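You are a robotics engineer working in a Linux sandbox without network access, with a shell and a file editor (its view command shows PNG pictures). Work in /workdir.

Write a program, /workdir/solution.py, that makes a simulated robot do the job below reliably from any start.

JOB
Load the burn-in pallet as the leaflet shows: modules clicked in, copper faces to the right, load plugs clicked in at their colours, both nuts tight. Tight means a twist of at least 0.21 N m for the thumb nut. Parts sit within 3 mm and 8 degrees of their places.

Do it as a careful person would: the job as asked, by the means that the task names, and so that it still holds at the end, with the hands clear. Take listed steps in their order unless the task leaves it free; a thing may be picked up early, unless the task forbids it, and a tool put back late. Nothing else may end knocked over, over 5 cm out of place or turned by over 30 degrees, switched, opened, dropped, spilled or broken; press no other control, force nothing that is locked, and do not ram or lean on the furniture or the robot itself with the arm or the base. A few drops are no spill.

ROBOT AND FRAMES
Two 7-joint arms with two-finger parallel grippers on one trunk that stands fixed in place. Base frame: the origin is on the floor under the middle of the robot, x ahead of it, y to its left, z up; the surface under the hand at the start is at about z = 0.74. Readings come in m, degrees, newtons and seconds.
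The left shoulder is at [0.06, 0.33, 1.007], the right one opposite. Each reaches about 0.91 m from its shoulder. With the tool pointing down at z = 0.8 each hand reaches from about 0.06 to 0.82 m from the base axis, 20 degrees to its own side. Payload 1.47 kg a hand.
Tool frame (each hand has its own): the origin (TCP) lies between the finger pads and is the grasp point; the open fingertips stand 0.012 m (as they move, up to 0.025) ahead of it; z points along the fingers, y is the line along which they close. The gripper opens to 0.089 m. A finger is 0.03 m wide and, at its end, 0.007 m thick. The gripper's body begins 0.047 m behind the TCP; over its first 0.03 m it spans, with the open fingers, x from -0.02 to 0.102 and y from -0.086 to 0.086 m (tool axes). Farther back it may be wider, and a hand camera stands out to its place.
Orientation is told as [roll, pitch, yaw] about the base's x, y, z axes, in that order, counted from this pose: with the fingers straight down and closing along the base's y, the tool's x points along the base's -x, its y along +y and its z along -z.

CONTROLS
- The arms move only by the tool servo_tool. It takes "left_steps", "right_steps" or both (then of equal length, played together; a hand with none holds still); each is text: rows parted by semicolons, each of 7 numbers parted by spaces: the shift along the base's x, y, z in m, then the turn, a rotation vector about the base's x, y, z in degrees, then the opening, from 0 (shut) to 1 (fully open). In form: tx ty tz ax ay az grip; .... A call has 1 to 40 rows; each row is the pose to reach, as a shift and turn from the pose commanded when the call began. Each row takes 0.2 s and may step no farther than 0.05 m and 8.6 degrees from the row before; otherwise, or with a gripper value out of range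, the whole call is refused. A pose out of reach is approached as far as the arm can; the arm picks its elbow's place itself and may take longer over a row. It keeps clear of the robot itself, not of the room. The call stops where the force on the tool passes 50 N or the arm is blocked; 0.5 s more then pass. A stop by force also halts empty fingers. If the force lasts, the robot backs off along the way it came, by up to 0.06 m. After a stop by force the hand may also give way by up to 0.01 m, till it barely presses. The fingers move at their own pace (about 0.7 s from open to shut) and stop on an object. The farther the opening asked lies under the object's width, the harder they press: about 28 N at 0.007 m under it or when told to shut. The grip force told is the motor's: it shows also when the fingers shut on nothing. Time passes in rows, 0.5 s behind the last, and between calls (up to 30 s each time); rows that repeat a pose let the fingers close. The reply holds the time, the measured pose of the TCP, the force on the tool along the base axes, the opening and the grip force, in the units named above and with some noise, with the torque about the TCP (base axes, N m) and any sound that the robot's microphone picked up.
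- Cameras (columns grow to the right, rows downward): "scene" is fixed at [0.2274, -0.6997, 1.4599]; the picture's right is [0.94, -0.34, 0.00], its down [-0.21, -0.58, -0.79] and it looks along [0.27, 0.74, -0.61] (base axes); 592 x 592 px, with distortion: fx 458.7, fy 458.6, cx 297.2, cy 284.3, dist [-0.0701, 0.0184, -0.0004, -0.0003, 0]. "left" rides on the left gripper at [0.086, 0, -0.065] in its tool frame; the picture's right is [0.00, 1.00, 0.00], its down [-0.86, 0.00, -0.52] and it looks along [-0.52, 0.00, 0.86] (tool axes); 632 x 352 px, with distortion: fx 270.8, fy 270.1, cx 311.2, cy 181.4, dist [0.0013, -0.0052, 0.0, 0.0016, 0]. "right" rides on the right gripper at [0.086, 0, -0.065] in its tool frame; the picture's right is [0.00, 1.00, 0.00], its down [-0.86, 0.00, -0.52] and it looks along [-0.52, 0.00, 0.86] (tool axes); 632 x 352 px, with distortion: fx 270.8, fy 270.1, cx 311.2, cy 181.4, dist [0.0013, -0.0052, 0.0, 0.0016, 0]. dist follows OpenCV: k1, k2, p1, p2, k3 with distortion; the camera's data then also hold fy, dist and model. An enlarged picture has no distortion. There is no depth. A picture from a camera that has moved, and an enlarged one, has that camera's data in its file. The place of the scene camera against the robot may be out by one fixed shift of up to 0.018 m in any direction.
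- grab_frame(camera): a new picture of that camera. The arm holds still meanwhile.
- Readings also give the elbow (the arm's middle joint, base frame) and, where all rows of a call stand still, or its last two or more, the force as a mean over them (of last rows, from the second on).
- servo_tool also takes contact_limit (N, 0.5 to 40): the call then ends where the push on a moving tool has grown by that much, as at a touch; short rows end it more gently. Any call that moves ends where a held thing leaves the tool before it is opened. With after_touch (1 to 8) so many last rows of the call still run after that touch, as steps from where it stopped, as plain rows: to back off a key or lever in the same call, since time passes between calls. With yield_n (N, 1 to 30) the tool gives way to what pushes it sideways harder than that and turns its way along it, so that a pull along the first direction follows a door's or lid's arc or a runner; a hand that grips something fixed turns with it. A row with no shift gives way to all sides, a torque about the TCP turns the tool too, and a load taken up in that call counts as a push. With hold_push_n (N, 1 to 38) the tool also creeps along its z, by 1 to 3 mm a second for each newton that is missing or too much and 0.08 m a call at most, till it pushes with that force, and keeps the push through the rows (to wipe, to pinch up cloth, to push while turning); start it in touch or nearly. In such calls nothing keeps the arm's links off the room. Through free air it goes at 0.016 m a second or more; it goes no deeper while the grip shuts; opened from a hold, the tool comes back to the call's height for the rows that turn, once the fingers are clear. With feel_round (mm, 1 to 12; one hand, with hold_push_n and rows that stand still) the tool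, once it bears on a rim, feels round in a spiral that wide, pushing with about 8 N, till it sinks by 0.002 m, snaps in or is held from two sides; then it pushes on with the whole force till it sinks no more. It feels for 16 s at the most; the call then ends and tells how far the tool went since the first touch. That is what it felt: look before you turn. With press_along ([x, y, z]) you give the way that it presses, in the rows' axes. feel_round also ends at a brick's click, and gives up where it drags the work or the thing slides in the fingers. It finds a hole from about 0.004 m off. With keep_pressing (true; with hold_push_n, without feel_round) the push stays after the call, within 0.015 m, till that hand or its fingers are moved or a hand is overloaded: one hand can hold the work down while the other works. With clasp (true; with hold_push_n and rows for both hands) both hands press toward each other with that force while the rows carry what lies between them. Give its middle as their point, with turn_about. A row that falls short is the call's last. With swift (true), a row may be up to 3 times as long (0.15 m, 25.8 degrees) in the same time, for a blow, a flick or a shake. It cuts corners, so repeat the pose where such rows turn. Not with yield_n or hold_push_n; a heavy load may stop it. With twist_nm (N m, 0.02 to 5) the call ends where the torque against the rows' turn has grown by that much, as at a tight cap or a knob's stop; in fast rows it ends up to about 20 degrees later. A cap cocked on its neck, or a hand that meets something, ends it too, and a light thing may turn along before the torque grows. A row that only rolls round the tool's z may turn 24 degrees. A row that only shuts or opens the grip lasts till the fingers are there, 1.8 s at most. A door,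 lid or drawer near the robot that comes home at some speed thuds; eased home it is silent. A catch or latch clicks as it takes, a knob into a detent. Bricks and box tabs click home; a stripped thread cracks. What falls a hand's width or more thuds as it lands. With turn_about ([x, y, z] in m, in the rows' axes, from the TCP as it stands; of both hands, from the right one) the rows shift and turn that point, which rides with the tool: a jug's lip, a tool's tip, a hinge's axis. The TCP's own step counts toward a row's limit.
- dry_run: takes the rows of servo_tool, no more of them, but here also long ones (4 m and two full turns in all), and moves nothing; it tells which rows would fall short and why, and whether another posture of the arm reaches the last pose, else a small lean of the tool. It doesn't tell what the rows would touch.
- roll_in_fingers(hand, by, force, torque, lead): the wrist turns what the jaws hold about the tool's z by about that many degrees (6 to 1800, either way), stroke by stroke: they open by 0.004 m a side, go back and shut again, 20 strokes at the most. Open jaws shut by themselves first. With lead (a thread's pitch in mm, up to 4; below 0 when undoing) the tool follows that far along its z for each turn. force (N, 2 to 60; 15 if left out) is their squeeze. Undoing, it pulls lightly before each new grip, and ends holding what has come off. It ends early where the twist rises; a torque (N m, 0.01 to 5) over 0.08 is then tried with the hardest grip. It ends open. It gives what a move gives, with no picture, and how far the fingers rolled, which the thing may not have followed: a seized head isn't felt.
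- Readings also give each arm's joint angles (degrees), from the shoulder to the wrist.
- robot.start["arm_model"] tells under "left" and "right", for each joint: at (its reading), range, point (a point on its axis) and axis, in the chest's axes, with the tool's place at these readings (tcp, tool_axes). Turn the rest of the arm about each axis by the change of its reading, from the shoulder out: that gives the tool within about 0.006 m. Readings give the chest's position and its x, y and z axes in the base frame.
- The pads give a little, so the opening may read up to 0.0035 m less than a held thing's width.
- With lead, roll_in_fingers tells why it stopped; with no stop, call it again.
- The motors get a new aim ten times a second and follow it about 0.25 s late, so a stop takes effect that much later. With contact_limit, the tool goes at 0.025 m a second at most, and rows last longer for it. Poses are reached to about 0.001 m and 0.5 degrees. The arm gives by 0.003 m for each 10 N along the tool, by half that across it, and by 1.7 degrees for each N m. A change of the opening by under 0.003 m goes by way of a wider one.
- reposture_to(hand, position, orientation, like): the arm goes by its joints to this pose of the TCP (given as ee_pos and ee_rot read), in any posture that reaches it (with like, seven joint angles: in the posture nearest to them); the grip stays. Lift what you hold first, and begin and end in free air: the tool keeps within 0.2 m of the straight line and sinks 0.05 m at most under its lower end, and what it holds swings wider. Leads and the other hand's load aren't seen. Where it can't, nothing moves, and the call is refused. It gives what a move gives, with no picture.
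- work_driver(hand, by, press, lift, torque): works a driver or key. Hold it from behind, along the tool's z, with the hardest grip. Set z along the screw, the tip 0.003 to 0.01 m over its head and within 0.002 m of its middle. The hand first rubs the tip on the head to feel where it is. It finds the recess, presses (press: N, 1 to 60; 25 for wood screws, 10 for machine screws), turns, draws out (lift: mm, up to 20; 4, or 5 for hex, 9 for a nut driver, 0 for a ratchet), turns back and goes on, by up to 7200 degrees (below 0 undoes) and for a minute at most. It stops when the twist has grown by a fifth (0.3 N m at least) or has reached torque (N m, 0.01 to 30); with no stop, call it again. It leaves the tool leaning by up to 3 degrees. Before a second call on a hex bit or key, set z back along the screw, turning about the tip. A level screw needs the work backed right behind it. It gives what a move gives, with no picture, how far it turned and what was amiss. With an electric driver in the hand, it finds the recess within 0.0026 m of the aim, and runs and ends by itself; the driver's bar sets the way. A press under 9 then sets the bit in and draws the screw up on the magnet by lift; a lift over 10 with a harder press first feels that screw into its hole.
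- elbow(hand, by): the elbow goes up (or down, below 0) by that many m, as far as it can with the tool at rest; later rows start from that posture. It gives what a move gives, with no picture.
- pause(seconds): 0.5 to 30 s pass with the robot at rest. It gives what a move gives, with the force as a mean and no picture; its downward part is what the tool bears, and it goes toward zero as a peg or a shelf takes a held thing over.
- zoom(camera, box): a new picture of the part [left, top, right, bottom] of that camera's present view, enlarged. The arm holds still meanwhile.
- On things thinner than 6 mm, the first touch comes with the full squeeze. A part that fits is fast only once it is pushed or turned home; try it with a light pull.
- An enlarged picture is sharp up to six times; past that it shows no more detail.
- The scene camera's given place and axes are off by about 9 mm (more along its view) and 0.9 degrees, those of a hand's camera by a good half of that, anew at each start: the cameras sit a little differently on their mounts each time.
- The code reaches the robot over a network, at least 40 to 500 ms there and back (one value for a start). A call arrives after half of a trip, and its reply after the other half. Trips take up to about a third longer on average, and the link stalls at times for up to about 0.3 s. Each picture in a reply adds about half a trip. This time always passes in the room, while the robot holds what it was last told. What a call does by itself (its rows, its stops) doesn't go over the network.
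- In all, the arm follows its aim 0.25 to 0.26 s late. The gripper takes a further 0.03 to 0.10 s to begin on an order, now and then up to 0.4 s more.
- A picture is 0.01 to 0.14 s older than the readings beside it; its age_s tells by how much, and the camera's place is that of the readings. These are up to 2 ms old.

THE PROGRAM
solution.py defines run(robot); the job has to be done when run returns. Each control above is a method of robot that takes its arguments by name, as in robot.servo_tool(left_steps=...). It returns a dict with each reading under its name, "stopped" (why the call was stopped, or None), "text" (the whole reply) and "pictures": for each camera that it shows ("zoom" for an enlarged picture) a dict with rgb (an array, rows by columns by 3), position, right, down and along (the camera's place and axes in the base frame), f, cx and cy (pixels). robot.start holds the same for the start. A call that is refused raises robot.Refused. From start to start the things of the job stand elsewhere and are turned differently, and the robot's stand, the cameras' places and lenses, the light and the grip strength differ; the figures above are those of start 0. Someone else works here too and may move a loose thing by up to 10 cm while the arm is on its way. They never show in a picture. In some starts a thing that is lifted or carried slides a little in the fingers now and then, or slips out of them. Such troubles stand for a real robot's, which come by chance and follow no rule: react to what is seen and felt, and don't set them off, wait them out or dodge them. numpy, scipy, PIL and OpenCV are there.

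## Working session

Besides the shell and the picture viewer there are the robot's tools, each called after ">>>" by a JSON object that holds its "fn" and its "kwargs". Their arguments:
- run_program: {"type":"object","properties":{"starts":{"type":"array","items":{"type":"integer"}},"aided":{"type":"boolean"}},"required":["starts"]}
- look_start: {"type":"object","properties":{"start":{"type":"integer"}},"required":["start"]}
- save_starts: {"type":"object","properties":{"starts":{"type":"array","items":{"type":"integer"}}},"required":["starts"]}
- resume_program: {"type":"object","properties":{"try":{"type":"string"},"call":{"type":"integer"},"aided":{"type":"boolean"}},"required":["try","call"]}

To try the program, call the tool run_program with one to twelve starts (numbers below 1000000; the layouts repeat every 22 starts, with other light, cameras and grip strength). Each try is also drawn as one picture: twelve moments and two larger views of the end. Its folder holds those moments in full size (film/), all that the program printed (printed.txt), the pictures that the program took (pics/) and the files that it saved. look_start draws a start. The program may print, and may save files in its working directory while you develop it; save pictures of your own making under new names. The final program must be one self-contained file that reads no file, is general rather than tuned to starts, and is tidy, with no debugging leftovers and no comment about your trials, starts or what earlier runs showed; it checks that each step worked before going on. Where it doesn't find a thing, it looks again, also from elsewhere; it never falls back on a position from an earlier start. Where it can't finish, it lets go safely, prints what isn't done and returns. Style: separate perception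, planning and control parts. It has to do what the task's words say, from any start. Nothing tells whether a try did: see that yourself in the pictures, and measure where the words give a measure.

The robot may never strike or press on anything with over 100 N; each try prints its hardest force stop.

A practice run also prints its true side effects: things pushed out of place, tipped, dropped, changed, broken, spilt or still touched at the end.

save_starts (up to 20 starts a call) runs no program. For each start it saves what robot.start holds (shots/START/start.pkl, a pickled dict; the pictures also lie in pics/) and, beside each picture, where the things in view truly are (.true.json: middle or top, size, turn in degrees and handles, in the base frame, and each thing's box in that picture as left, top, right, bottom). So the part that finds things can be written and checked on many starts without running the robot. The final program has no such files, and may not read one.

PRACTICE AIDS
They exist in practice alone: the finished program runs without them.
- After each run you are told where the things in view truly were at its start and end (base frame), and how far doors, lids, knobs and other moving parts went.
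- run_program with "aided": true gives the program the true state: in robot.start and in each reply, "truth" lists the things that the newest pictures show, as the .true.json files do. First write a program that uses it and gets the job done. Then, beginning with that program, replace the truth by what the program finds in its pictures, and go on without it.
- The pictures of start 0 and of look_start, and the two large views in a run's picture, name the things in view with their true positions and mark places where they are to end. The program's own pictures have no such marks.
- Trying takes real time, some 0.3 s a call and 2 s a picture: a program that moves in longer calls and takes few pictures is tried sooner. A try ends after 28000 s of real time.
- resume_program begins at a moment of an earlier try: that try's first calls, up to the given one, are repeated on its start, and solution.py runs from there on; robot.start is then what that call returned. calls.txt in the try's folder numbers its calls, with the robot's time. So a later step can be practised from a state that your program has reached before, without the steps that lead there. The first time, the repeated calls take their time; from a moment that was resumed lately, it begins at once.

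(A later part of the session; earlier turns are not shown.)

View /tmp/m.png

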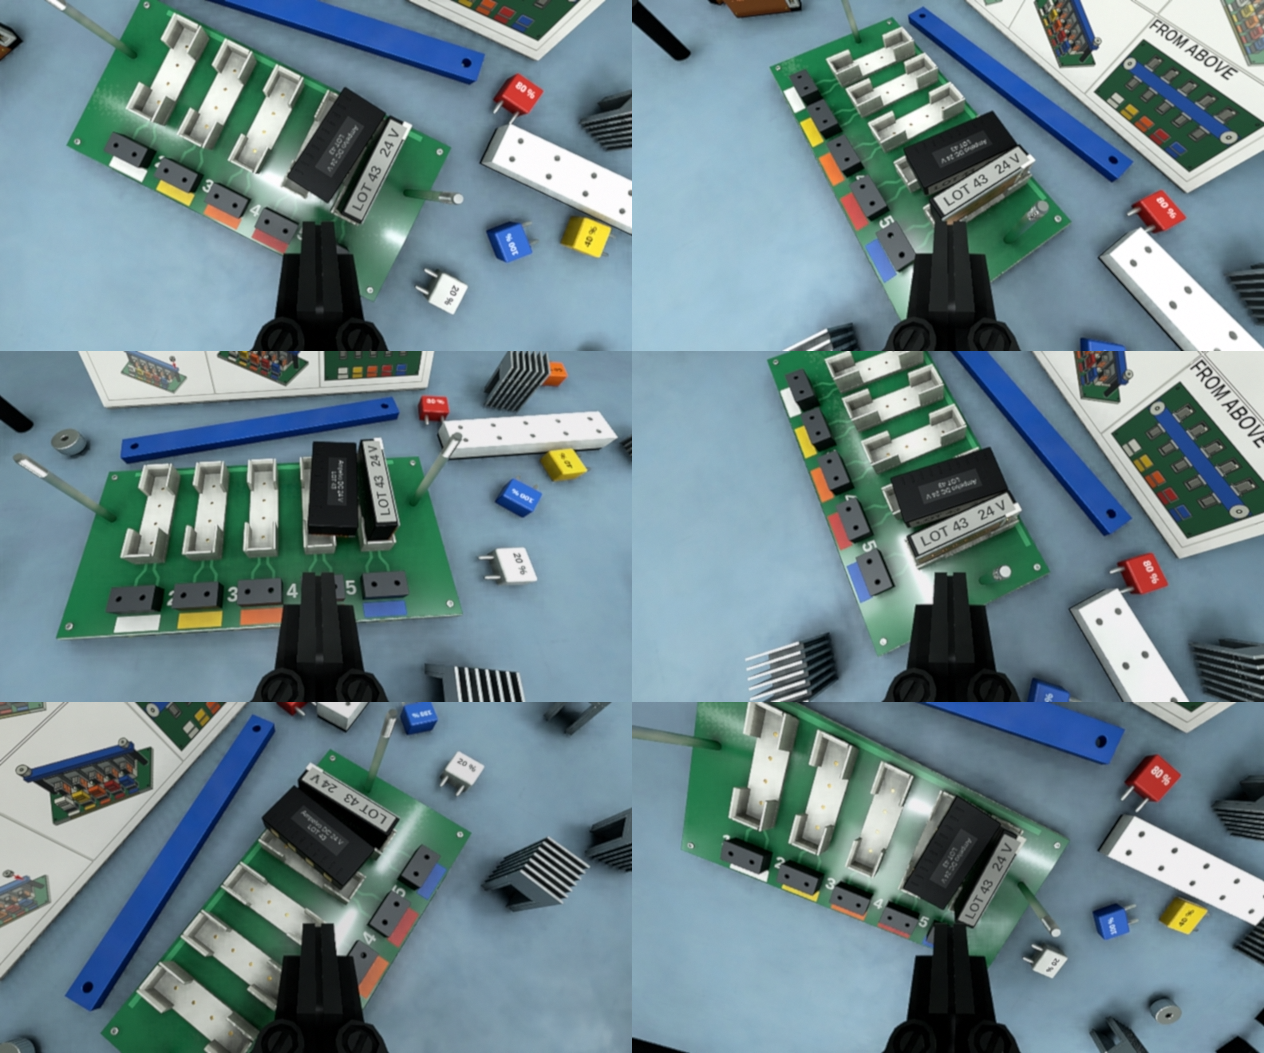

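```bash
cd /workdir; cat src/21_things.py src/22_kinds.py
```

```text
SIDES = (-1, 1)
COLOURS = ("blue", "red", "orange", "yellow", "white")
SLOT_X, STUD_X, ROW_Y, SOCKET_Y, LABEL_Y = (-104, -52, 0, 52, 104), (-150, 150), 25, -58, -76
BOARD_TOP, STUD_TOP, PIN_X = 14, 106, (-9.5, 9.5)
RACK_Y, RACK_TOP = (-76, -38, 0, 38, 76), 21
MODULE_CLIP = np.array([(8.6, 33, 42), (8.6, 37, 42), (8.6, 41, 42), (8.4, 42.8, 42), (6.5, 42.8, 42), (4.5, 42.8, 42)]) * MM
grid = itertools.product


def pallet_shape():
    shape = Shape(3.0)
    shape.solid((-170, -85, 0), (170, 85, BOARD_TOP))
    shape.rectangle((0, 0, BOARD_TOP), 168.8, 83.9)
    shape.paint("green", Z_AXIS, grid((-135, 135), (-60, -30, 0, 60), [BOARD_TOP]))
    for x, y in grid((-160, 160), (-75, 75)):
        shape.circle((x, y, 14.9), 2.8, contrast=DARKER)
    for x in STUD_X:
        shape.rod(x, ROW_Y, 24, 84, 3.85)
        shape.circle((x, ROW_Y, STUD_TOP), 3.0)
    for x in SLOT_X:
        shape.solid((x - 18, SOCKET_Y - 10, BOARD_TOP), (x + 18, SOCKET_Y + 10, 29.7))
        shape.rectangle((x, SOCKET_Y, 29.7), 18.0, 10.0)
        shape.rectangle((x, LABEL_Y, BOARD_TOP), 18.15, 6.15)
        for pin in PIN_X:
            shape.circle((x + pin, SOCKET_Y, 29.7), 2.15, contrast=BRIGHTER)
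        for side in SIDES:
            floor, end = x + side * 13.6, ROW_Y + side * 48.9
            shape.line((floor, ROW_Y - 20, 17.5), (floor, ROW_Y + 20, 17.5), side * X_AXIS, Z_AXIS, contrast=DARKER)
            shape.line((x - 12, end, 33.7), (x + 12, end, 33.7), side * Y_AXIS, Z_AXIS, contrast=DARKER)
            shape.solid((x - 13.9, end, BOARD_TOP), (x + 13.9, end - side * 3, 33.7))
            for out in SIDES:
                wall, start = x + out * 13.9, ROW_Y + side * 21
                shape.line((wall, start, 33.7), (wall, end, 33.7), out * X_AXIS, Z_AXIS, contrast=DARKER)
                shape.solid((wall, start, BOARD_TOP), (wall - out * 3, end, 33.7))
    return shape.finish()


def rack_shape():
    shape = Shape(3.0)
    shape.solid((-20, -92, 0), (20, 92, RACK_TOP))
    shape.rectangle((0, 0, RACK_TOP), 20, 92, DARKER)
    shape.paint("plug", Z_AXIS, grid((-17, 17), (-88, -57, -19, 19, 57, 88), [RACK_TOP]))
    for x, y in grid(PIN_X, RACK_Y):
        shape.circle((x, y, RACK_TOP), 3.0, contrast=BRIGHTER, faint=True)
    return shape.finish()


def module_shape():
    shape = Shape(2.5)
    shape.box((-10, -45, 0), (10, 45, 42), radius=1.0, creases=False)
    shape.line((-7.6, -41, 42), (-7.6, 41, 42), -X_AXIS, Z_AXIS, contrast=DARKER)
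    shape.line((7.6, -41, 42), (7.6, 30, 42), X_AXIS, Z_AXIS, contrast=DARKER)
    shape.line((-7.6, -41.2, 42), (7.6, -41.2, 42), -Y_AXIS, Z_AXIS, contrast=DARKER)
    shape.line((-7.6, 41.2, 42), (3, 41.2, 42), Y_AXIS, Z_AXIS, contrast=DARKER)
    shape.line((10, -44, 36), (10, 30, 36), Z_AXIS, X_AXIS)
    shape.line((10, 31, 8), (10, 31, 35), Y_AXIS, X_AXIS, contrast=BRIGHTER)
    shape.line((10, 32, 7), (10, 44, 7), -Z_AXIS, X_AXIS, contrast=DARKER)
    shape.line((10, 41.5, 12), (10, 41.5, 38), Y_AXIS, X_AXIS, contrast=BRIGHTER)
    shape.paint("grey", Z_AXIS, grid((-5.5, 5.5), (-37, 6, 12), [42]))
    shape.paint("copper", X_AXIS, grid([10], (-30, -15, 0, 15), (14, 28)))
    shape.paint("black", -X_AXIS, grid([-10], (-34, -30, 30, 34), (14, 28)))
    shape.paint("black", -Z_AXIS, grid((-5.5, 3), (-37, 0, 37), [0]))
    for side in SIDES:
        shape.paint("black", side * Y_AXIS, grid([-2], [side * 45], (14, 28)))
    return shape.finish()


def sink_shape():
    shape = Shape(2.5)
    shape.solid((-13, -20, 34), (13, 20, 38))
    for side in SIDES:
        shape.solid((side * 10.8, -20, 0), (side * 13, 20, 38))
        shape.line((-10.8, side * 20.4, 34), (10.8, side * 20.4, 34), -Z_AXIS, side * Y_AXIS)
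        for end in SIDES:
            x, y, inner, face = side * 19, end * 20.4, side * 10.8, end * Y_AXIS
            shape.line((x, y, 0), (x, y, 54), side * X_AXIS, face, side * X_AXIS)
            shape.line((inner, y, 3), (inner, y, 34), -side * X_AXIS, face)
            shape.line((inner, y, 0), (x, y, 0), -Z_AXIS, face, -Z_AXIS)
            shape.paint("metal", face, grid([side * 15], [y], (8, 26, 44)))
            shape.paint("metal", side * X_AXIS, grid([x], [end * 9.75], (8, 26, 44)))
            shape.paint("metal", Z_AXIS, [(side * 10, end * 9.75, 54)])
            shape.paint("metal", -Z_AXIS, [(side * 12, end * 9.75, 0)])
        shape.line((side * 10.8, -20, 0), (side * 10.8, 20, 0), -side * X_AXIS, -Z_AXIS)
    for y in 6.5 * np.arange(-3, 4):
        shape.solid((-19, y - 0.9, 38), (19, y + 0.9, 54))
        for side in SIDES:
            x, flank = side * 19, y + side * 0.9
            shape.solid((side * 13, y - 0.9, 0), (x, y + 0.9, 38))
            shape.line((-19, flank, 54), (19, flank, 54), side * Y_AXIS, Z_AXIS, side * Y_AXIS, DARKER)
            shape.line((x, y - 0.9, 54), (x, y + 0.9, 54), side * X_AXIS, Z_AXIS)
    return shape.finish()


def plug_shape():
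    shape = Shape(2.0)
    shape.box((-16, -8, 0), (16, 8, 28), radius=1.5)
    shape.paint("plug", Z_AXIS, grid((-10, -3, 3, 10), (-3, 3), [28]))
    for side in SIDES:
        shape.paint("plug", side * Y_AXIS, grid((-11, -4, 4, 11), [side * 8], (4, 9)))
        shape.paint("plug", side * X_AXIS, grid([side * 16], [0], (8, 20)))
    for x in PIN_X:
        shape.rod(x, 0, -12, 0, 1.8)
        shape.solid((x - 1.2, -1.2, -13), (x + 1.2, 1.2, 0))
        shape.line((x - 0.5, 0, -14), (x + 0.5, 0, -14), -Z_AXIS, Y_AXIS, -Y_AXIS)
    return shape.finish()


def sleeve_shape():
    shape = Shape(2.0)
    shape.rod(0, 0, 1, 65, 11.0, BRIGHTER)
    shape.round_solid(10.9, 0, 66)
    for z, face in ((0, -Z_AXIS), (66, Z_AXIS)):
        shape.rim(z, 11.0, face)
        shape.circle((0, 0, z), 4.8, face, BRIGHTER, faint=True)
        shape.paint("black", face, ring(8) * 8 + (0, 0, z))
    for z in (12, 33, 54):
        shape.paint("black", ring(8), ring(8) * 11 + (0, 0, z))
    return shape.finish()


def nut_shape():
    shape = Shape(2.0, mirrors=True)
    for radius, low, high in ((8.5, 0, 7), (14.9, 7, 18)):
        shape.rod(0, 0, low + 0.5, high - 0.5, radius)
        shape.round_solid(radius - 0.4, low, high)
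        shape.rim(low, radius - 0.2, -Z_AXIS, undercut=0.55)
    shape.rim(18, 14.6, Z_AXIS)
    shape.circle((0, 0, 18), 4.3, contrast=BRIGHTER)
    shape.circle((0, 0, 0), 4.3, -Z_AXIS)
    shape.paint("metal", ring(12), ring(12) * 15 + (0, 0, 12.5))
    shape.paint("metal", -Z_AXIS, ring(6) * 12 + (0, 0, 7))
    shape.paint("metal", Z_AXIS, ring(6) * 9.5 + (0, 0, 18))
    return shape.finish()


def bar_shape():
    shape = Shape(4.0)
    shape.box((-165, -14, 0), (165, 14, 12), radius=0.5)
    for z, face in ((0, -Z_AXIS), (12, Z_AXIS)):
        shape.paint("blue", face, grid(np.linspace(-135, 135, 10), [0], [z]))
        for x in STUD_X:
            shape.circle((x, 0, z), 4.5, face)
    for side in SIDES:
        shape.paint("blue", side * Y_AXIS, grid(np.linspace(-135, 135, 4), [side * 14], [6]))
    return shape.finish()


def fingertip(width):
    """How far the fingertips stand ahead of the TCP at an opening."""
    return 0.012 + np.sqrt(0.055 ** 2 - (width / 2 - 0.009) ** 2) - 0.04204


def finger_boxes(width):
    """Pads, ribs, pivots and links of both fingers in the tool frame."""
    pieces = [(15.5, 0, 7, -39, 0), (8, 7, 13.5, -40, -9), (14, 5, 19, -52, -38),
              (7, 12, 30, -60, -45), (7, 24, 42, -68, -52), (7, 36, 57, -77, -60)]
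    boxes = np.array([((-x, inner, back), (x, outer, front)) for x, inner, outer, back, front in pieces]) * MM
    boxes += (0, width / 2, fingertip(width))
    return np.vstack([boxes, np.sort(boxes * (1, -1, 1), axis=1)])
HALF_TURN = turn(Z_AXIS, 180)
UPRIGHT, INVERTED = np.eye(3), turn(Y_AXIS, 180)
X_UP, X_DOWN, Y_UP, Y_DOWN = turn(Y_AXIS, -90), turn(Y_AXIS, 90), turn(X_AXIS, 90), turn(X_AXIS, -90)


@dataclass(eq=False)
class Kind:
    """A kind of thing: its looks, its box in mm, the ways it can lie (the usual one first), the turns
    about its middle that leave it as it is, and the likeness from which it counts as found."""
    name: str
    shape: Shape
    low: tuple
    high: tuple
    rests: tuple = (UPRIGHT,)
    twins: tuple = (UPRIGHT, HALF_TURN)
    is_round: bool = False
    sure: float = 0.5

    @cached_property
    def corners(self):
        if self.is_round:
            return np.vstack([ring(16) * self.high[0] + z * Z_AXIS for z in (self.low[2], self.high[2])]) * MM
        return corners_of(self.low, self.high) * MM

    @cached_property
    def middle(self):
        return self.corners.mean(axis=0)

    @cached_property
    def pieces(self):
        """The corners of convex pieces that together hold the thing."""
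        if self is not PALLET:
            return [self.corners]
        studs = [np.vstack([ring(8) * 4 + (x, ROW_Y, z) for z in (0, STUD_TOP)]) * MM for x in STUD_X]
        floors = [corners_of((x - 14, ROW_Y - 49, 0), (x + 14, ROW_Y + 49, 18)) * MM for x in SLOT_X]
        return studs + floors + [corners_of(*box) for box in self.shape.solids]

    def resting(self, rest, x, y, floor, yaw):
        """Its pose when it lies on a floor with its middle over a point."""
        R = turn(Z_AXIS, yaw) @ rest
        return Pose((x, y, floor) - (R @ self.middle) * (1, 1, 0) - (self.corners @ R[2]).min() * Z_AXIS, R)

    def laid_flat(self, pose, floor):
        """The pose of rest on a floor that a pose comes near to, or None."""
        x, y, z = pose(self.middle)
        for twin, rest in grid(self.twin_poses(pose), self.rests):
            if twin.R[2] @ rest[2] > 0.985:
                flat = self.resting(rest, x, y, floor, Pose(R=twin.R @ rest.T).yaw)
                return flat if abs(flat(self.middle)[2] - z) < 0.005 else None
        return None

    def twin_poses(self, pose):
        """All the poses that look like this one."""
        spins = [turn(Z_AXIS, spin) for spin in range(0, 360, 15 if self.is_round else 360)]
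        return [pose * Pose().turned(spin @ twin, self.middle) for twin in self.twins for spin in spins]


PALLET = Kind("pallet", pallet_shape(), (-170, -85, 0), (170, 85, BOARD_TOP), twins=(UPRIGHT,))
RACK = Kind("rack", rack_shape(), (-20, -92, 0), (20, 92, RACK_TOP))
MODULE = Kind("power module", module_shape(), (-10, -45, 0), (10, 45, 42),
              (UPRIGHT, X_UP, X_DOWN, INVERTED, Y_UP, Y_DOWN), twins=(UPRIGHT,))
SINK = Kind("heat sink", sink_shape(), (-19, -20.4, 0), (19, 20.4, 54), (UPRIGHT, X_UP, Y_UP, INVERTED))
PLUG = Kind("load plug", plug_shape(), (-16, -8, -14), (16, 8, 28), (Y_UP, X_UP, INVERTED))
SLEEVE = Kind("sleeve", sleeve_shape(), (-11, -11, 0), (11, 11, 66), (UPRIGHT, X_UP), (UPRIGHT, INVERTED), True, 0.68)
BAR = Kind("locking bar", bar_shape(), (-165, -14, 0), (165, 14, 12), (UPRIGHT, Y_UP), (UPRIGHT, HALF_TURN, INVERTED, INVERTED @ HALF_TURN))
NUT = Kind("thumb nut", nut_shape(), (-15, -15, 0), (15, 15, 18), (UPRIGHT, INVERTED, X_UP), (UPRIGHT,), True, 0.57)
PARTS = {MODULE: 5, SINK: 5, PLUG: 5, SLEEVE: 2, BAR: 1, NUT: 2}


@dataclass(eq=False)
class Thing:
    """A thing on the bench. Its holder is the pallet or rack that it sits in."""
    kind: Kind
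    pose: Pose
    colour: str = ""
    holder: "Thing" = None

    def __str__(self):
        return f"{self.colour} {self.kind.name}".strip()

    @property
    def middle(self):
        return self.pose(self.kind.middle)

    def overlaps(self, other):
        """Whether the core of one of two things reaches into the other's box."""
        for a, b in ((self, other), (other, self)):
            core = b.pose.inverse()(a.pose(a.kind.middle + np.linspace(0, 0.8, 5)[:, None, None]
                                           * (a.kind.corners - a.kind.middle))) / MM
            if ((core > b.kind.low) & (core < b.kind.high)).all(axis=-1).any():
                return True
        return False
```

```bash
cd /workdir; cat src/50_arm.py; cat src/46_routes.py; grep -n "def finger_boxes" -B12 -A22 src/*.py | cut -d- -f3- | cut -c1-170; cat dev/x4.py
```

```text
# =============================================================================
# Control: one arm
# =============================================================================

FULL_OPENING = 0.089
FAST, STEADY, FINE = 0.047, 0.008, 0.002
ROW_TURN, CALL_ROWS, CALL_TURN = 8.2, 40, 160.0
TREMOR_BY_STEP = ((FINE, STEADY, FAST), (0.0005, 0.0009, 0.0024))
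STIFFNESS, LIGHT_TOUCH = 1400.0, 3.0
WHOLE_PICTURE = [0, 0, 632, 352]


class Arm:
    """Moves one hand through absolute poses and keeps its latest readings.

    Rows count from the commanded pose, which the robot does not tell. It is tracked as the aim, with
    a doubt (m) that says how much the readings, which tremble with each move, may correct it.
    """

    def __init__(self, robot, hand):
        self.robot, self.hand, self.camera = robot, hand, Camera()
        self.reply, self.offsets, self.clicks = robot.start, [], 0
        self.aim, self.doubt, self.opening = self.reading, 0.001, FULL_OPENING

    def _read(self, name):
        return self.reply[f"{self.hand}_{name}"]

    @property
    def reading(self):
        turned = Rotation.from_euler("xyz", self._read("ee_rot"), degrees=True).as_matrix()
        return Pose(self._read("ee_pos"), turned @ TOOL_DOWN)

    @property
    def offset(self):
        """What to add to the arm's readings so that they agree with its camera's places."""
        return self.camera.shift + (np.median(self.offsets[-25:], axis=0) if self.offsets else 0.0)

    @property
    def pose(self):
        return self.reading.shifted(self.offset)

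    @property
    def target(self):
        """The pose that the arm was last told to hold."""
        return self.aim.shifted(self.offset)

    @property
    def joints(self):
        return np.array(self._read("joint angles"))

    @property
    def is_twisted(self):
        """Whether the wrist has folded over the wrong way, so that it cannot follow the usual paths."""
        return self.joints[5] < best_postures(self.hand, [self.pose])[0][0, 5] - 70

    @property
    def width(self):
        return self._read("gripper_width")

    @property
    def force(self):
        return np.array(self.reply.get(f"{self.hand}_mean force") or self._read("force"))

    @property
    def stopped(self):
        return self.reply["stopped"] or ""

    def _note(self, reply):
        """Keep a reply, and count the catches that were heard to take, less those heard to let go."""
        self.reply, heard = reply, str(reply.get("heard", ""))
        self.clicks += heard.count("snap") + heard.count("click") - heard.count("pop")

    def _servo(self, poses, **options):
        grip = np.clip(self.opening / FULL_OPENING, 0.0, 1.0)
        rows = [(*(pose.p - self.aim.p), *rotation_vector(pose.R @ self.aim.R.T), grip) for pose in poses]
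        text = "; ".join(" ".join(f"{value:.5f}" for value in row) for row in rows)
        self._note(self.robot.servo_tool(**{f"{self.hand}_steps": text}, **options))

    def _track(self, path):
        """Update the aim after a call along a path; True if the hand got to its end."""
        distance, angle = path[-1].gap(self.reading)
        if "on the row's line" in self.stopped:
            self.aim, self.doubt = nearest_on(path, self.reading.p), np.hypot(self.doubt, 0.0005)
            return False
        if self.stopped or distance > 0.012 + 2 * self.doubt or angle > 3.0:
            self.aim, self.doubt = self.reading, 0.004
            return False
        steps = [max(shift, 0.004 * degrees) for shift, degrees in map(Pose.gap, path, path[1:])]
        tremor = np.interp(max([step for step in steps if step > 1e-4][-3:], default=FAST), *TREMOR_BY_STEP)
        trust = self.doubt ** 2 / (self.doubt ** 2 + tremor ** 2 + (np.linalg.norm(self.force) / STIFFNESS) ** 2 / 2)
        self.aim, self.doubt = path[-1].toward(self.reading, trust), np.hypot(self.doubt * np.sqrt(1 - trust), 0.0001)
        return True

    def follow(self, path, step=FAST, **options):
        """Move through the poses of a path; True if the hand arrived."""
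        rows = [pose.shifted(-self.offset) for pose in path]
        while rows:
            rows = evenly_spaced([self.aim, *rows], step, ROW_TURN)
            call = list(itertools.takewhile(lambda pose: self.aim.gap(pose)[1] < CALL_TURN, rows[:CALL_ROWS]))
            rows = rows[len(call):]
            self._servo(call, **options)
            if not self._track([self.aim, *call]):
                return False
        return True

    def creep(self, path, force=LIGHT_TOUCH):
        """Move slowly through the poses of a path; False if something was met on the way."""
        return self.follow(path, 0.005, contact_limit=force)

    def jump(self, pose):
        """Go to a pose by the joints, into the easiest posture; False if the robot refuses."""
        aim = pose.shifted(-self.offset)
        angles = Rotation.from_matrix(aim.R @ TOOL_DOWN).as_euler("xyz", degrees=True)
        try:
            self._note(self.robot.reposture_to(hand=self.hand, position=aim.p.tolist(), orientation=angles.tolist(),
                                               like=best_postures(self.hand, [pose])[0][0].tolist()))
        except self.robot.Refused:
            return False
        self.doubt = 0.0002
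        return self._track([aim, aim])

    def set_fingers(self, opening):
        self.opening = opening
        self._servo([self.aim] * 2)

    def feel_round(self, force):
        """Feel for the way down past a rim, push on with a force, then ease off."""
        self._servo([self.aim] * 3, hold_push_n=force, press_along=[0, 0, -1], feel_round=4)
        if "the measured one" in self.stopped:
            self.aim, self.doubt = self.reading, 0.0007
        else:
            self.aim, self.doubt = Pose(self.reading.p - self.force / STIFFNESS, self.aim.R), 0.0015
            self.follow([Pose(self.pose.p, self.aim.R)], STEADY)

    def push(self, force):
        """Push down a short way, until a force is met."""
        self.creep([self.target.raised(-FINE * k) for k in range(1, 9)], force)

    def bear_down(self):
        """Change any pull on the load into a light push, so that opening the fingers does not lift it."""
        self.follow([self.target.raised(min(self.force[2] - 1.5, 0.0) / STIFFNESS)], FINE / 2)

    def roll(self, degrees, torque):
        """Turn a nut along its thread; returns how far the fingers rolled, and whether they met the torque."""
        self._note(self.robot.roll_in_fingers(hand=self.hand, by=degrees, force=15, torque=torque,
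                                              lead=float(np.sign(degrees)) * THREAD_PITCH))
        self.aim, self.doubt, self.opening = self.reading, 0.001, self.width
        return abs(float(self.reply.get("fingers rolled", 0.0))), "torque asked for" in self.stopped

    def twist(self, torque):
        """Turn clockwise with the hardest grip until it is met, then wind up; True once the hand holds a torque at rest."""
        self.set_fingers(0.0)
        self._servo([self.aim.turned(turn(Z_AXIS, -degrees)) for degrees in range(1, 21)], twist_nm=torque)
        for _ in range(10):
            if self._read("ft_torque")[2] < torque:
                self._servo([self.aim.turned(turn(Z_AXIS, -0.25))] * 2)
        self.aim, self.doubt = self.reading, 0.001
        return self._read("ft_torque")[2] >= torque

    def look(self):
        view = View(self.robot.zoom(camera=self.hand, box=WHOLE_PICTURE)["pictures"]["zoom"], self.camera, self.width)
        self.offsets.append(view.tool.p - self.camera.shift - self.reading.p)
        return view
# =============================================================================
# Planning: routes and viewpoints
# =============================================================================

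ROUTE_MARGIN, SAFE_LEVEL = 0.014, 0.12
PARKED = {"left": Pose((0.30, 0.55, 1.06), tool_rotation(215)), "right": Pose((0.30, -0.55, 1.06), tool_rotation(145))}
SWEEP_LANES = {"left": (0.47, 0.17), "right": (-0.42, -0.12)}
SWEEP_STATIONS, SWEEP_HEIGHT = ((0.50, 12), (0.59, 31), (0.74, 31)), 1.08
ABOVE_FINGERS = 0.13


def inward(hand, point):
    """The level direction from a point toward a shoulder."""
    return unit((SHOULDER[hand] - point) * (1, 1, 0))


def hover_over(tool, points, relief, floor, least):
    """The pose above a tool pose where all the points that ride with the tool clear a relief."""
    return tool.raised(max(least, sinking(tool(points), relief, floor) + 0.005))


def plan_route(hand, start, last_joint, goal, points, relief, floor):
    """A path for the points that ride with the tool: up, and across to above the goal.

    It passes over all that could stand on the bench, where the arm reaches that high.
    """
    allowed = max(0.0, *(sinking(pose(points), relief, floor) for pose in (start, goal)))
    routes = []
    for level, pull in grid((SAFE_LEVEL, SAFE_LEVEL / 2), (0.0, 0.05, 0.12, 0.2)):
        first, last = (pose.shifted(pull * inward(hand, pose.p)) for pose in (start, goal))
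        across = [first, *swing_path(hand, first, last_joint, last)]
        height = max(pose.p[2] + sinking(pose(points), relief, floor, level) for pose in across)
        across = [pose.raised(max(height - pose.p[2], 0.0)) for pose in across]
        ends = evenly_spaced([start, across[0]], 0.02, 8.0) + evenly_spaced([across[-1], goal], 0.02, 8.0)
        depth = max(sinking(pose(points), relief, floor) for pose in ends) - allowed
        beyond = np.isinf(best_postures(hand, across + ends)[1]).any()
        detour = max(height - floor - 0.2, 0.0) + pull / 2 + SAFE_LEVEL - level
        routes.append((100 * max(depth, 0.0) + beyond + detour, len(routes), [across[0], *across]))
        if routes[-1][0] < 0.025:
            break
    return min(routes)[2]


def sweep_poses(hand):
    """Tool poses from which a camera sees its half of the bench."""
    for y, stations in zip(SWEEP_LANES[hand], (SWEEP_STATIONS, SWEEP_STATIONS[::-1])):
        for x, tilt in stations:
            R = tool_rotation(180, tilt)
            yield Pose((x, y, SWEEP_HEIGHT) - R @ NOMINAL_CAMERA.p, R)


def calibration_poses(hand, pallet):
    """Tool poses from which a camera sees the pallet from different sides."""
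    middle = pallet(BOARD_TOP * MM * Z_AXIS)
    for swing, tilt, distance in ((0, 31, 0.26), (80, 5, 0.27), (0, -10, 0.25), (-80, 5, 0.27)):
        pose = viewing_pose(middle, distance, bearing(hand, middle) + 180 + swing, tilt)
        poses = [pose.shifted(pull * inward(hand, middle)) for pull in np.arange(0, 0.14, 0.012)]
        easy = np.flatnonzero(best_postures(hand, poses)[1] < 1.5)
        yield poses[easy[0] if len(easy) else -1]


def viewpoints(hand, point, distance, count, variant, points, relief, floor):
    """Tool poses from which a camera faces a point, from directions as different as the arm allows.

    Each variant begins with another direction.
    """
    ways = [*grid((31, 44, 10), (0, -40, 40, -80, 80)), *grid([55], (0, -30, 30))]
    for pull in np.arange(0, 0.6, 0.04):
        target = point + pull * unit((HANDY_SPOT[0], SHOULDER[hand][1], point[2]) - point)
        poses = [viewing_pose(target, distance, bearing(hand, target) + 180 + swing, tilt, ABOVE_FINGERS) for tilt, swing in ways]
        poses = [pose.raised(max(sinking(pose(points), relief, floor, SAFE_LEVEL), 0.0)) for pose in poses]
        poses = [pose for pose, strain in zip(poses, best_postures(hand, poses)[1]) if strain < 2.0]
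        if len(poses) > 2 * count:
            break
    eyes, chosen = np.array([pose(NOMINAL_CAMERA.p) for pose in poses]), [7 * variant % len(poses)]
    while len(chosen) < count:
        chosen.append(np.linalg.norm(eyes[:, None] - eyes[chosen], axis=2).min(axis=1).argmax())
    return [poses[index] for index in chosen]
        for x in STUD_X:
            shape.circle((x, 0, z), 4.5, face)
    for side in SIDES:
        shape.paint("blue", side * Y_AXIS, grid(np.linspace(-135, 135, 4), [side * 14], [6]))
    return shape.finish()


def fingertip(width):
    """How far the fingertips stand ahead of the TCP at an opening."""
    return 0.012 + np.sqrt(0.055 ** 2 - (width / 2 - 0.009) ** 2) - 0.04204


src/21_things.py:153:def finger_boxes(width):
    """Pads, ribs, pivots and links of both fingers in the tool frame."""
    pieces = [(15.5, 0, 7, -39, 0), (8, 7, 13.5, -40, -9), (14, 5, 19, -52, -38),
              (7, 12, 30, -60, -45), (7, 24, 42, -68, -52), (7, 36, 57, -77, -60)]
    boxes = np.array([((-x, inner, back), (x, outer, front)) for x, inner, outer, back, front in pieces]) * MM
    boxes += (0, width / 2, fingertip(width))
    return np.vstack([boxes, np.sort(boxes * (1, -1, 1), axis=1)])
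from r import *
np.set_printoptions(precision=1,suppress=True)
def show(c): return c and '%s %s w%.0f c%.1f pick %s t%.0f o%.0f -> %s t%.0f'%(c.use,c.hand,c.width*1e3,c.cost,c.pick.tool.p*1e3,tilt_of(c.pick.tool.R),c.pick.opening*1e3,c.place.tool.p*1e3,tilt_of(c.place.tool.R))
G=grips_of(SLEEVE);print(len(G),sum(g.use=='carry' for g in G))
for name,n,kind in (('022_start8',113,SLEEVE),):
    T=Try(name);n=max(k for k in T.states if k<=n);B=T.bench(n)
    x,colour=next_seat(B,kind);things=B.loose(kind,colour);print(name,n,[(str(t),t.middle*1e3,t.pose.R[2]) for t in things])
    t0=time.time();P=Planner(B,things[0]);s=P.start()
    ok=[]
    for hand in SHOULDER:
        for i,g in enumerate(s.grips):
            c,w=s.options(g,s.strains[hand][:,i]);c=c+g.costs
            if np.isfinite(c.min()): ok.append((round(c.min(),1),hand,i,g.use,g.bites[c.argmin()]*1e3,s.stop(w[c.argmin()],g,c.argmin()).tool.p*1e3))
    print(len(ok),*sorted(ok,key=lambda e:e[0])[:8],time.time()-t0,sep='\n')
    t0=time.time();p=plan_next(B,things,x);print(show(p and p[1]),time.time()-t0)
```

```bash
cd /workdir; cat src/10_geometry.py; cat src/40_kinematics.py; cat src/34_detect.py | sed -n 1,205p
```

```text
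# =============================================================================
# Geometry
# =============================================================================

X_AXIS, Y_AXIS, Z_AXIS = np.eye(3)
MM = 1e-3


def unit(v):
    v = np.asarray(v, float)
    return v / np.maximum(np.linalg.norm(v, axis=-1, keepdims=True), 1e-12)


def dot(a, b):
    return np.einsum("...i,...i->...", a, b)


def ring(count):
    """Level unit vectors all the way round."""
    angles = 2 * np.pi * np.arange(count) / count
    return np.column_stack([np.cos(angles), np.sin(angles), np.zeros(count)])


def corners_of(low, high):
    return np.array(list(itertools.product(*zip(low, high))), float)


def turn(axis, degrees):
    """Rotation matrix about an axis."""
    return Rotation.from_rotvec(unit(axis) * np.radians(degrees)).as_matrix()


def rotation_vector(matrix):
    return Rotation.from_matrix(matrix).as_rotvec(degrees=True)


def wrap(degrees):
    return (degrees + 180.0) % 360.0 - 180.0


class Pose:
    """A rigid transform: rotation R, then shift p."""

    def __init__(self, p=(0.0, 0.0, 0.0), R=None):
        self.p = np.array(p, float)
        self.R = np.eye(3) if R is None else np.array(R, float)

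    def __mul__(self, other):
        return Pose(self.R @ other.p + self.p, self.R @ other.R)

    def __call__(self, points):
        return np.asarray(points, float) @ self.R.T + self.p

    def inverse(self):
        return Pose(-self.R.T @ self.p, self.R.T)

    def shifted(self, shift):
        return Pose(self.p + shift, self.R)

    def raised(self, height):
        return self.shifted(height * Z_AXIS)

    def turned(self, rotation, about=None):
        """This pose after a rotation in the parent frame about a point (its own origin by default)."""
        about = self.p if about is None else about
        return Pose(about + rotation @ (self.p - about), rotation @ self.R)

    def nudged(self, twist):
        """This pose after a small shift and turn (radians) about its origin, in the parent frame."""
        return self.turned(Rotation.from_rotvec(twist[3:]).as_matrix()).shifted(twist[:3])

    def toward(self, other, share):
        """The pose that lies a share of the way to another."""
        twist = np.hstack([other.p - self.p, np.radians(rotation_vector(other.R @ self.R.T))])
        return self.nudged(share * twist)

    def gap(self, other):
        """Distance and angle in degrees to another pose."""
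        return np.linalg.norm(self.p - other.p), np.linalg.norm(rotation_vector(other.R @ self.R.T))

    @property
    def yaw(self):
        return np.degrees(np.arctan2(self.R[1, 0], self.R[0, 0]))


def flat_pose(x, y, z, yaw=0.0):
    return Pose((x, y, z), turn(Z_AXIS, yaw))


def evenly_spaced(path, shift, degrees):
    """Poses along a path, after its first, no farther apart than a shift and a turn; corners are kept."""
    poses = []
    for a, b in zip(path, path[1:]):
        distance, angle = a.gap(b)
        count = max(1, int(np.ceil(max(distance / shift, angle / degrees) - 1e-6)))
        poses += [a.toward(b, (k + 1) / count) for k in range(count)]
    return poses


def nearest_on(path, point):
    """The pose along a path that lies nearest to a point."""
    shares = [np.clip(dot(point - a.p, b.p - a.p) / max(dot(b.p - a.p, b.p - a.p), 1e-12), 0, 1) for a, b in zip(path, path[1:])]
    return min(map(Pose.toward, path, path[1:], shares), key=lambda pose: np.linalg.norm(pose.p - point))


def first_hits(starts, rays, boxes):
    """The share of each ray at which it enters one of some axis-aligned boxes (low and high corners), else infinity."""
    enter, leave = np.zeros((len(boxes), len(rays))), np.ones((len(boxes), len(rays)))
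    for k in range(3 if len(boxes) else 0):
        slope = 1.0 / np.where(np.abs(rays[:, k]) < 1e-9, 1e-9, rays[:, k])
        a, b = (boxes[:, 0, k, None] - starts[..., k]) * slope, (boxes[:, 1, k, None] - starts[..., k]) * slope
        enter, leave = np.maximum(enter, np.minimum(a, b)), np.minimum(leave, np.maximum(a, b))
    return np.where(enter < leave, enter, np.inf).min(axis=0, initial=np.inf)


def hidden_by_boxes(points, eye, boxes):
    return first_hits(points, eye - points, boxes) < np.inf
# =============================================================================
# Planning: what the arms can reach
# =============================================================================

TOOL_DOWN = np.diag([-1.0, 1.0, -1.0])
SHOULDER = {"left": np.array([0.06, 0.33, 1.007]), "right": np.array([0.06, -0.33, 1.007])}
JOINT_SIGN = {"left": np.array([-1, 1, -1, 1, -1, 1, -1]), "right": np.ones(7)}
UPPER_ARM = np.array([0.0525, 0.0, 0.293])
FOREARM = np.array([-0.0775, 0.0, 0.3425])
WRIST_TO_TCP = np.array([-0.076, 0.0, 0.2468])
LONGEST_REACH = 0.641
JOINT_LOW = np.array([-165, -100, -165, 30, -120, -80, -160])
JOINT_HIGH = np.array([165, 105, 165, 172, 120, 160, 160])
LAST_JOINT_ANGLES = np.arange(-160.0, 161.0, 8.0)


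def tool_rotation(yaw, tilt=0.0):
    """Fingers down, turned by yaw, then leaned by tilt so that the camera side rises."""
    return turn(Z_AXIS, yaw) @ turn(Y_AXIS, tilt) @ TOOL_DOWN


def _stacked_turn(axis, radians):
    i, j = ((1, 2), (2, 0), (0, 1))[axis]
    matrix = np.zeros(np.shape(radians) + (3, 3))
    matrix[..., axis, axis] = 1.0
    matrix[..., i, i] = matrix[..., j, j] = np.cos(radians)
    matrix[..., j, i] = np.sin(radians)
    matrix[..., i, j] = -np.sin(radians)
    return matrix


def excess(amount, scale):
    """The cost of going beyond a bound by an amount."""
    return (np.maximum(amount, 0) / scale) ** 2


def best_postures(hand, poses):
    """For each tool pose the easiest posture and its strain, which is infinite where there is none."""
    R = np.array([pose.R for pose in poses]) @ np.diag([-1.0, -1.0, 1.0])
    p = np.array([pose.p for pose in poses]) - SHOULDER[hand]
    q7 = np.radians(LAST_JOINT_ANGLES)
    R6 = R[:, None] @ _stacked_turn(2, -q7)
    wrist = p[:, None] - R6 @ WRIST_TO_TCP
    reach = np.linalg.norm(wrist, axis=2)
    a, b = np.linalg.norm(UPPER_ARM), np.linalg.norm(FOREARM)
    straight = np.arctan2(UPPER_ARM[0], UPPER_ARM[2]) - np.arctan2(FOREARM[0], FOREARM[2])
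    q4 = straight + np.arccos(np.clip((reach ** 2 - a * a - b * b) / (2 * a * b), -1, 1))
    in_forearm = _stacked_turn(1, -q4) @ UPPER_ARM + FOREARM
    in_wrist = np.einsum("nkij,nki->nkj", R6, wrist)
    sine = -in_wrist[..., 1] / in_forearm[..., 0]
    q5 = np.arcsin(np.clip(sine, -1, 1))
    q6 = np.arctan2(in_forearm[..., 0] * np.cos(q5), in_forearm[..., 2])
    q6 -= np.arctan2(in_wrist[..., 0], in_wrist[..., 2])
    R3 = R6 @ _stacked_turn(1, -q6) @ _stacked_turn(2, -q5) @ _stacked_turn(1, -q4)
    q1, q3 = np.arctan2(R3[..., 1, 2], R3[..., 0, 2]), np.arctan2(R3[..., 2, 1], -R3[..., 2, 0])
    q2 = np.arccos(np.clip(R3[..., 2, 2], -1, 1))
    flip = np.abs(q3) > np.pi / 2
    q = np.stack([q1 + np.pi * flip, np.where(flip, -q2, q2), q3 + np.pi * flip, q4, q5, q6, q7 + 0 * q1], axis=2)
    q = wrap(np.degrees(q))
    elbow_height = (R3 @ UPPER_ARM)[..., 2]
    elbow_up = unit(R3 @ UPPER_ARM - wrist * (np.einsum("nki,nki->nk", R3 @ UPPER_ARM, wrist) / reach ** 2)[..., None])
    valid = (reach < LONGEST_REACH) & (np.abs(sine) < 0.98) & ((q > JOINT_LOW) & (q < JOINT_HIGH)).all(axis=2)
    valid &= (elbow_height > -0.06) & (wrist[..., 2] > -0.16)
    strain = (1 - elbow_up[..., 2]) + 0.5 * (q[..., 4] / 90) ** 2 + 0.3 * (q[..., 6] / 160) ** 4
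    strain += excess(reach - 0.59, 0.033) + excess(q[..., 3] - 150, 20) + excess(-25 - q[..., 5], 25)
    heel = p + SHOULDER[hand] - WRIST_TO_TCP[2] * R[..., 2]
    from_other_arm = np.linalg.norm(heel[:, :2] - SHOULDER[hand][:2] * (1, -1), axis=1)
    strain += (excess(0.2 - heel[:, 0], 0.04) + excess(0.27 - from_other_arm, 0.05))[:, None]
    strain = np.where(valid, strain, np.inf)
    best, rows = strain.argmin(axis=1), np.arange(len(poses))
    return q[rows, best] * JOINT_SIGN[hand], strain[rows, best]


def split_rotation(R):
    """A tool rotation as a lean from straight down (a rotation vector, radians) and a spin in degrees."""
    axis = np.cross(-Z_AXIS, R[:, 2])
    lean = unit(axis) * np.arctan2(np.linalg.norm(axis), -R[2, 2])
    return lean, Pose(R=Rotation.from_rotvec(-lean).as_matrix() @ R @ TOOL_DOWN).yaw


def bearing(hand, point):
    """The direction from a shoulder to a point, in degrees."""
    x, y, _ = point - SHOULDER[hand]
    return np.degrees(np.arctan2(y, x))


def wrist_bearing(hand, pose):
    return bearing(hand, pose.p - WRIST_TO_TCP[2] * pose.R[:, 2])


def wrist_spin(hand, pose, last_joint):
    """The tool's spin, unwrapped so that it agrees with an angle of the arm's last joint."""
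    expected = wrist_bearing(hand, pose) + 180.0 - last_joint * JOINT_SIGN[hand][6]
    return expected + wrap(split_rotation(pose.R)[1] - expected)


def swing_path(hand, start, last_joint, goal):
    """Poses along a straight line, spun the way round that keeps the last joint inside its range."""
    goal_joints, strain = best_postures(hand, [goal])
    spin_from = wrist_spin(hand, start, last_joint)
    spin_to = wrist_spin(hand, goal, goal_joints[0, 6] if np.isfinite(strain[0]) else 0.0)
    lean_from, lean_to = split_rotation(start.R)[0], split_rotation(goal.R)[0]
    swing = abs(spin_to - spin_from) + np.degrees(np.linalg.norm(lean_to - lean_from))
    steps = int(np.ceil(max(swing / 8.0, start.gap(goal)[0] / 0.046, 1)))
    path = []
    for s in np.linspace(0, 1, steps + 1)[1:]:
        lean = Rotation.from_rotvec(lean_from + s * (lean_to - lean_from)).as_matrix()
        path.append(Pose(start.p + s * (goal.p - start.p), lean @ tool_rotation(spin_from + s * (spin_to - spin_from))))
    return path
# =============================================================================
# Perception: finding things
# =============================================================================

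AREA = ((0.15, -0.75), (1.05, 0.85))


class Chart:
    """A square grid over a piece of the bench; rows run along x, columns along y."""

    def __init__(self, low, high, cell):
        self.low, self.cell = np.array(low[:2], float), cell
        self.shape = tuple(np.int32(np.ceil((np.array(high[:2]) - self.low) / cell)))

    def cells(self, points):
        return (np.asarray(points)[..., :2] - self.low) / self.cell

    def places(self, cells):
        return self.low + np.asarray(cells) * self.cell

    def lookup(self, values, points):
        rows, columns = np.moveaxis(np.clip(np.int32(self.cells(points) + 0.5), 0, np.array(self.shape) - 1), -1, 0)
        return values[rows, columns]

    def points(self):
        return self.places(np.dstack(np.indices(self.shape)))

    def draw(self, values, corners, value, margin):
        """Fill the convex outline of some corners, grown by a margin."""
        outline = cv2.convexHull(np.int32(16 * self.cells(corners)[:, ::-1]))
        cv2.fillConvexPoly(values, outline, value, shift=4)
        cv2.polylines(values, [outline], True, value, max(1, round(2 * margin / self.cell)), shift=4)

    def flatten(self, view, image, height, border=cv2.BORDER_REPLICATE):
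        """An image of a view, laid onto a level plane."""
        inverse = view.pose.inverse()
        lens = np.array([(view.f, 0, view.centre[0]), (0, view.f, view.centre[1]), (0, 0, 1)])
        plane = np.column_stack([self.cell * inverse.R[:, 1], self.cell * inverse.R[:, 0], inverse((*self.low, height))])
        flags = cv2.INTER_LINEAR | cv2.WARP_INVERSE_MAP
        return cv2.warpPerspective(image, lens @ plane, self.shape[::-1], flags=flags, borderMode=border)

    def marked(self, view, mask, height):
        """The cells of a level plane that lie well inside a mask of a view."""
        return cv2.erode(self.flatten(view, np.uint8(mask), height, cv2.BORDER_CONSTANT), np.ones((3, 3))) > 0

    def fused_edges(self, views, height):
        """The direction across edges on a level plane, fused over views."""
        total, weight = np.zeros(self.shape, np.complex64), np.zeros(self.shape, np.float32)
        for view in views:
            seen = self.marked(view, view.clear, height)
            total += seen * edge_directions(self.flatten(view, view.smooth, height))
            weight += seen
        return total / (weight + 0.2)


class Matcher:
    """Slides patterns of weighted cells over a chart's values."""

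    def __init__(self, values):
        self.shape = values.shape
        self.spectrum = fft.fft2(np.complex64(values), [fft.next_fast_len(count + 40) for count in self.shape])

    def match(self, cells, weights):
        pattern = np.zeros_like(self.spectrum)
        np.add.at(pattern, tuple((np.int32(np.round(cells[:, :2])) % pattern.shape).T), weights)
        return fft.ifft2(self.spectrum * fft.fft2(pattern).conj()).real[:self.shape[0], :self.shape[1]]


def disc(radius):
    return cv2.getStructuringElement(cv2.MORPH_ELLIPSE, (2 * int(radius) + 1,) * 2)


def outline_from_above(kind):
    """A resting thing's pose about the middle of its top, and that top's edge points, directions and height."""
    pose = kind.resting(kind.rests[0], 0, 0, 0, 0)
    points, tangents, *_ = kind.shape.edges_from(pose.inverse()(100 * Z_AXIS))
    points, tangents = pose(points), tangents @ pose.R.T
    height = np.median(points[:, 2])
    level, near = (np.abs(points[:, 2] - height) < limit for limit in (0.002, 0.01))
    middle = (points[level].min(axis=0) + points[level].max(axis=0)) / 2 * (1, 1, 0)
    return pose.shifted(-middle), points[near] - middle, np.arctan2(tangents[near, 1], tangents[near, 0]), height


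def candidates(kind, views, chart, floor, allowed, count):
    """Places where the edges in the pictures match the top of a resting thing: its poses there, turned each way."""
    pose, points, directions, height = outline_from_above(kind)
    edges = Matcher(chart.fused_edges(views, floor + height))
    yaws = np.linspace(0, 180, min(int(kind.shape.radius / chart.cell) + 8, 60), endpoint=False)
    turns = (0, 90, 180, 270) if kind in (PLUG, SINK) else (0, 180)
    if kind.is_round:
        yaws = turns = [0.0]
    elif kind is PLUG:
        yaws = np.hstack([yaws, yaws + 180])
    best, best_yaw = np.zeros(chart.shape, np.float32), np.zeros(chart.shape)
    for yaw in yaws:
        across = -np.exp(2j * (directions + np.radians(yaw)))
        score = edges.match(points @ turn(Z_AXIS, yaw).T / chart.cell, across / len(across))
        best_yaw[score > best], best = yaw, np.maximum(score, best)
    best *= allowed
    peaks = np.argwhere((best == ndimage.maximum_filter(best, 9)) & (best > 0.12))
    peaks = peaks[np.argsort(-best[tuple(peaks.T)])[:count]]
    return [[flat_pose(*chart.places(cell), floor, best_yaw[tuple(cell)] + more) * pose for more in turns]
            for cell in peaks]


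def views_of(point, views, count, covers=()):
    """The few views that show a point best."""
    views = [view for view in views if view.sees(point[None], covers)[0]]
    return sorted(views, key=lambda view: np.linalg.norm(view.pose.p - point))[:count]


def level_slack(kind, pose, shift, degrees):
    """The freedom of a thing that may slide and turn on the bench."""
    is_upright_rod = kind.is_round and abs(pose.R[2, 2]) > 0.5
    return slack((shift, shift, 0), (0, 0, 0 if is_upright_rod else min(degrees, np.degrees(1.5 * shift / kind.shape.radius))))


def settle_on_edges(kind, pose, views, covers=(), shift=0.008, degrees=8.0):
    """The nearby pose, at the same height, that best fits the pictures; and how well it does."""
    freedom = level_slack(kind, pose, shift, degrees)
    fitted = fit_shape(kind.shape, search_shape(kind.shape, pose, views, freedom, covers)[0], views, freedom, covers=covers)
    return fitted, edge_support(kind.shape, fitted, views, covers) * tone_support(kind.shape, fitted, views, covers)


def refit(kind, pose, views, covers, shift, degrees):
    """The pose of a thing that probably has not moved, and how well it fits, allowing for shadows on it."""
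    freedom, fits = level_slack(kind, pose, shift, degrees), []
    for start in (pose, *search_shape(kind.shape, pose, views, freedom, covers, count=3)):
        fitted = fit_shape(kind.shape, start, views, freedom, covers=covers)
        edges = edge_support(kind.shape, fitted, views, covers)
        fits.append((edges - 0.06 * min(farthest_move(kind, pose, fitted) / 0.003, 1.0), edges, fitted))
    _, edges, fitted = max(fits, key=lambda fit: fit[0])
    return fitted, edges * (1 + tone_support(kind.shape, fitted, views, covers)) / 2


def farthest_move(kind, before, after):
    """How far the corner of a thing moves that moves most between two poses."""
    return np.linalg.norm(after(kind.corners) - before(kind.corners), axis=1).max()


def detect(kind, views, chart, floor, allowed, count, covers):
    """Likely poses of a kind of thing that lies as usual, each with how well it fits."""
    found = []
    for poses in candidates(kind, views, chart, floor, allowed, 25 * count):
        near = views_of(poses[0](kind.middle), views, 4, covers)
        poses = [pose for pose in poses if near and tone_support(kind.shape, pose, near, covers) > 0.4]
        if poses:
            found.append(max((settle_on_edges(kind, pose, near, covers) for pose in poses), key=lambda fit: fit[1]))
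        if len(found) >= 2 * count + 3:
            break
    return found


def guess_pallet(views, floor):
    """Where a rectangle of the pallet's size holds the most green: its pose, turned either way."""
    chart, height = Chart(*AREA, 0.004), floor + BOARD_TOP * MM
    green = sum(np.float32(chart.marked(view, has_tone(view.hsv, "green") & view.clear, height)) for view in views)
    seen = sum(np.float32(chart.marked(view, view.clear, height)) for view in views)
    share, guesses = Matcher(np.minimum(2 * green / np.maximum(seen, 1), 1)), []
    points = np.array(list(grid(range(-188, 189, 4), range(-104, 105, 4), [0])))
    weights = np.where((np.abs(points) < PALLET.high).all(axis=1), 1.0, -1.0)
    for yaw in range(0, 180, 2):
        score = share.match(points @ turn(Z_AXIS, yaw).T * MM / chart.cell, weights)
        guesses.append((score.max(), *chart.places(np.unravel_index(score.argmax(), score.shape)), yaw))
    _, x, y, yaw = max(guesses)
    return [flat_pose(x, y, floor, yaw + more) for more in (0, 180)]


def calibrate(guesses, close_views, other_views):
    """Correct a camera's mount on the pallet; returns the pallet's pose and how well it fits."""
    fits = []
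    for guess in guesses:
        close_views[0].camera.mount = Pose()
        pose = search_shape(PALLET.shape, guess, close_views[:1], slack((0.016, 0.016, 0), (0, 0, 3)))[0]
        for views, reaches in ((close_views, (12, 10, 8, 6, 6, 4, 4, 3, 2, 2)), (close_views + other_views, (2, 1.5, 1))):
            pose = fit_shape(PALLET.shape, pose, views, slack((0.02, 0.02, 0.005), (0, 0, 5)), reaches,
                             mount_freedom=slack((0.005,) * 3, (0.6,) * 3))
        fits.append((edge_support(PALLET.shape, pose, close_views), pose, close_views[0].camera.mount))
    support, pose, close_views[0].camera.mount = max(fits, key=lambda fit: fit[0])
    return pose, support


def read_labels(pallet, views):
    """The socket that belongs to each colour, from the labels on the pallet."""
    votes = []
    for x in SLOT_X:
        label = pallet(np.array(list(grid((x - 10, x, x + 10), [LABEL_Y - 2], [BOARD_TOP]))) * MM)
        seen = [(view, label[view.sees(label, [(pallet, PALLET.shape.solids)])]) for view in views]
        hsv = np.vstack([np.zeros((1, 3))] + [view.colours_at(spots) for view, spots in seen if len(spots)])
        votes.append([has_tone(hsv, colour).mean() for colour in COLOURS])
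    return {COLOURS[colour]: SLOT_X[socket] for socket, colour in zip(*linear_sum_assignment(votes, maximize=True))}


def right_way_round(kind, pose, views, covers):
    """A module's pose, turned by half if the white clip on its top shows at the opposite corner. Others stay as they are."""
    if kind is not MODULE:
        return pose
    corners = [pose(MODULE_CLIP * (side, side, 1)) for side in SIDES]
    views = [view for view in views if view.sees(np.vstack(corners), [(pose, kind.shape.solids), *covers]).all()]
    opposite, clip = (sum(view.colours_at(corner)[:, 2].sum() for view in views) for corner in corners)
    return pose * Pose(R=HALF_TURN) if opposite > 1.4 * clip else pose


def plug_colour(pose, views, covers):
    return max(COLOURS, key=lambda colour: tone_support(PLUG.shape, pose, views, covers, colour))
```

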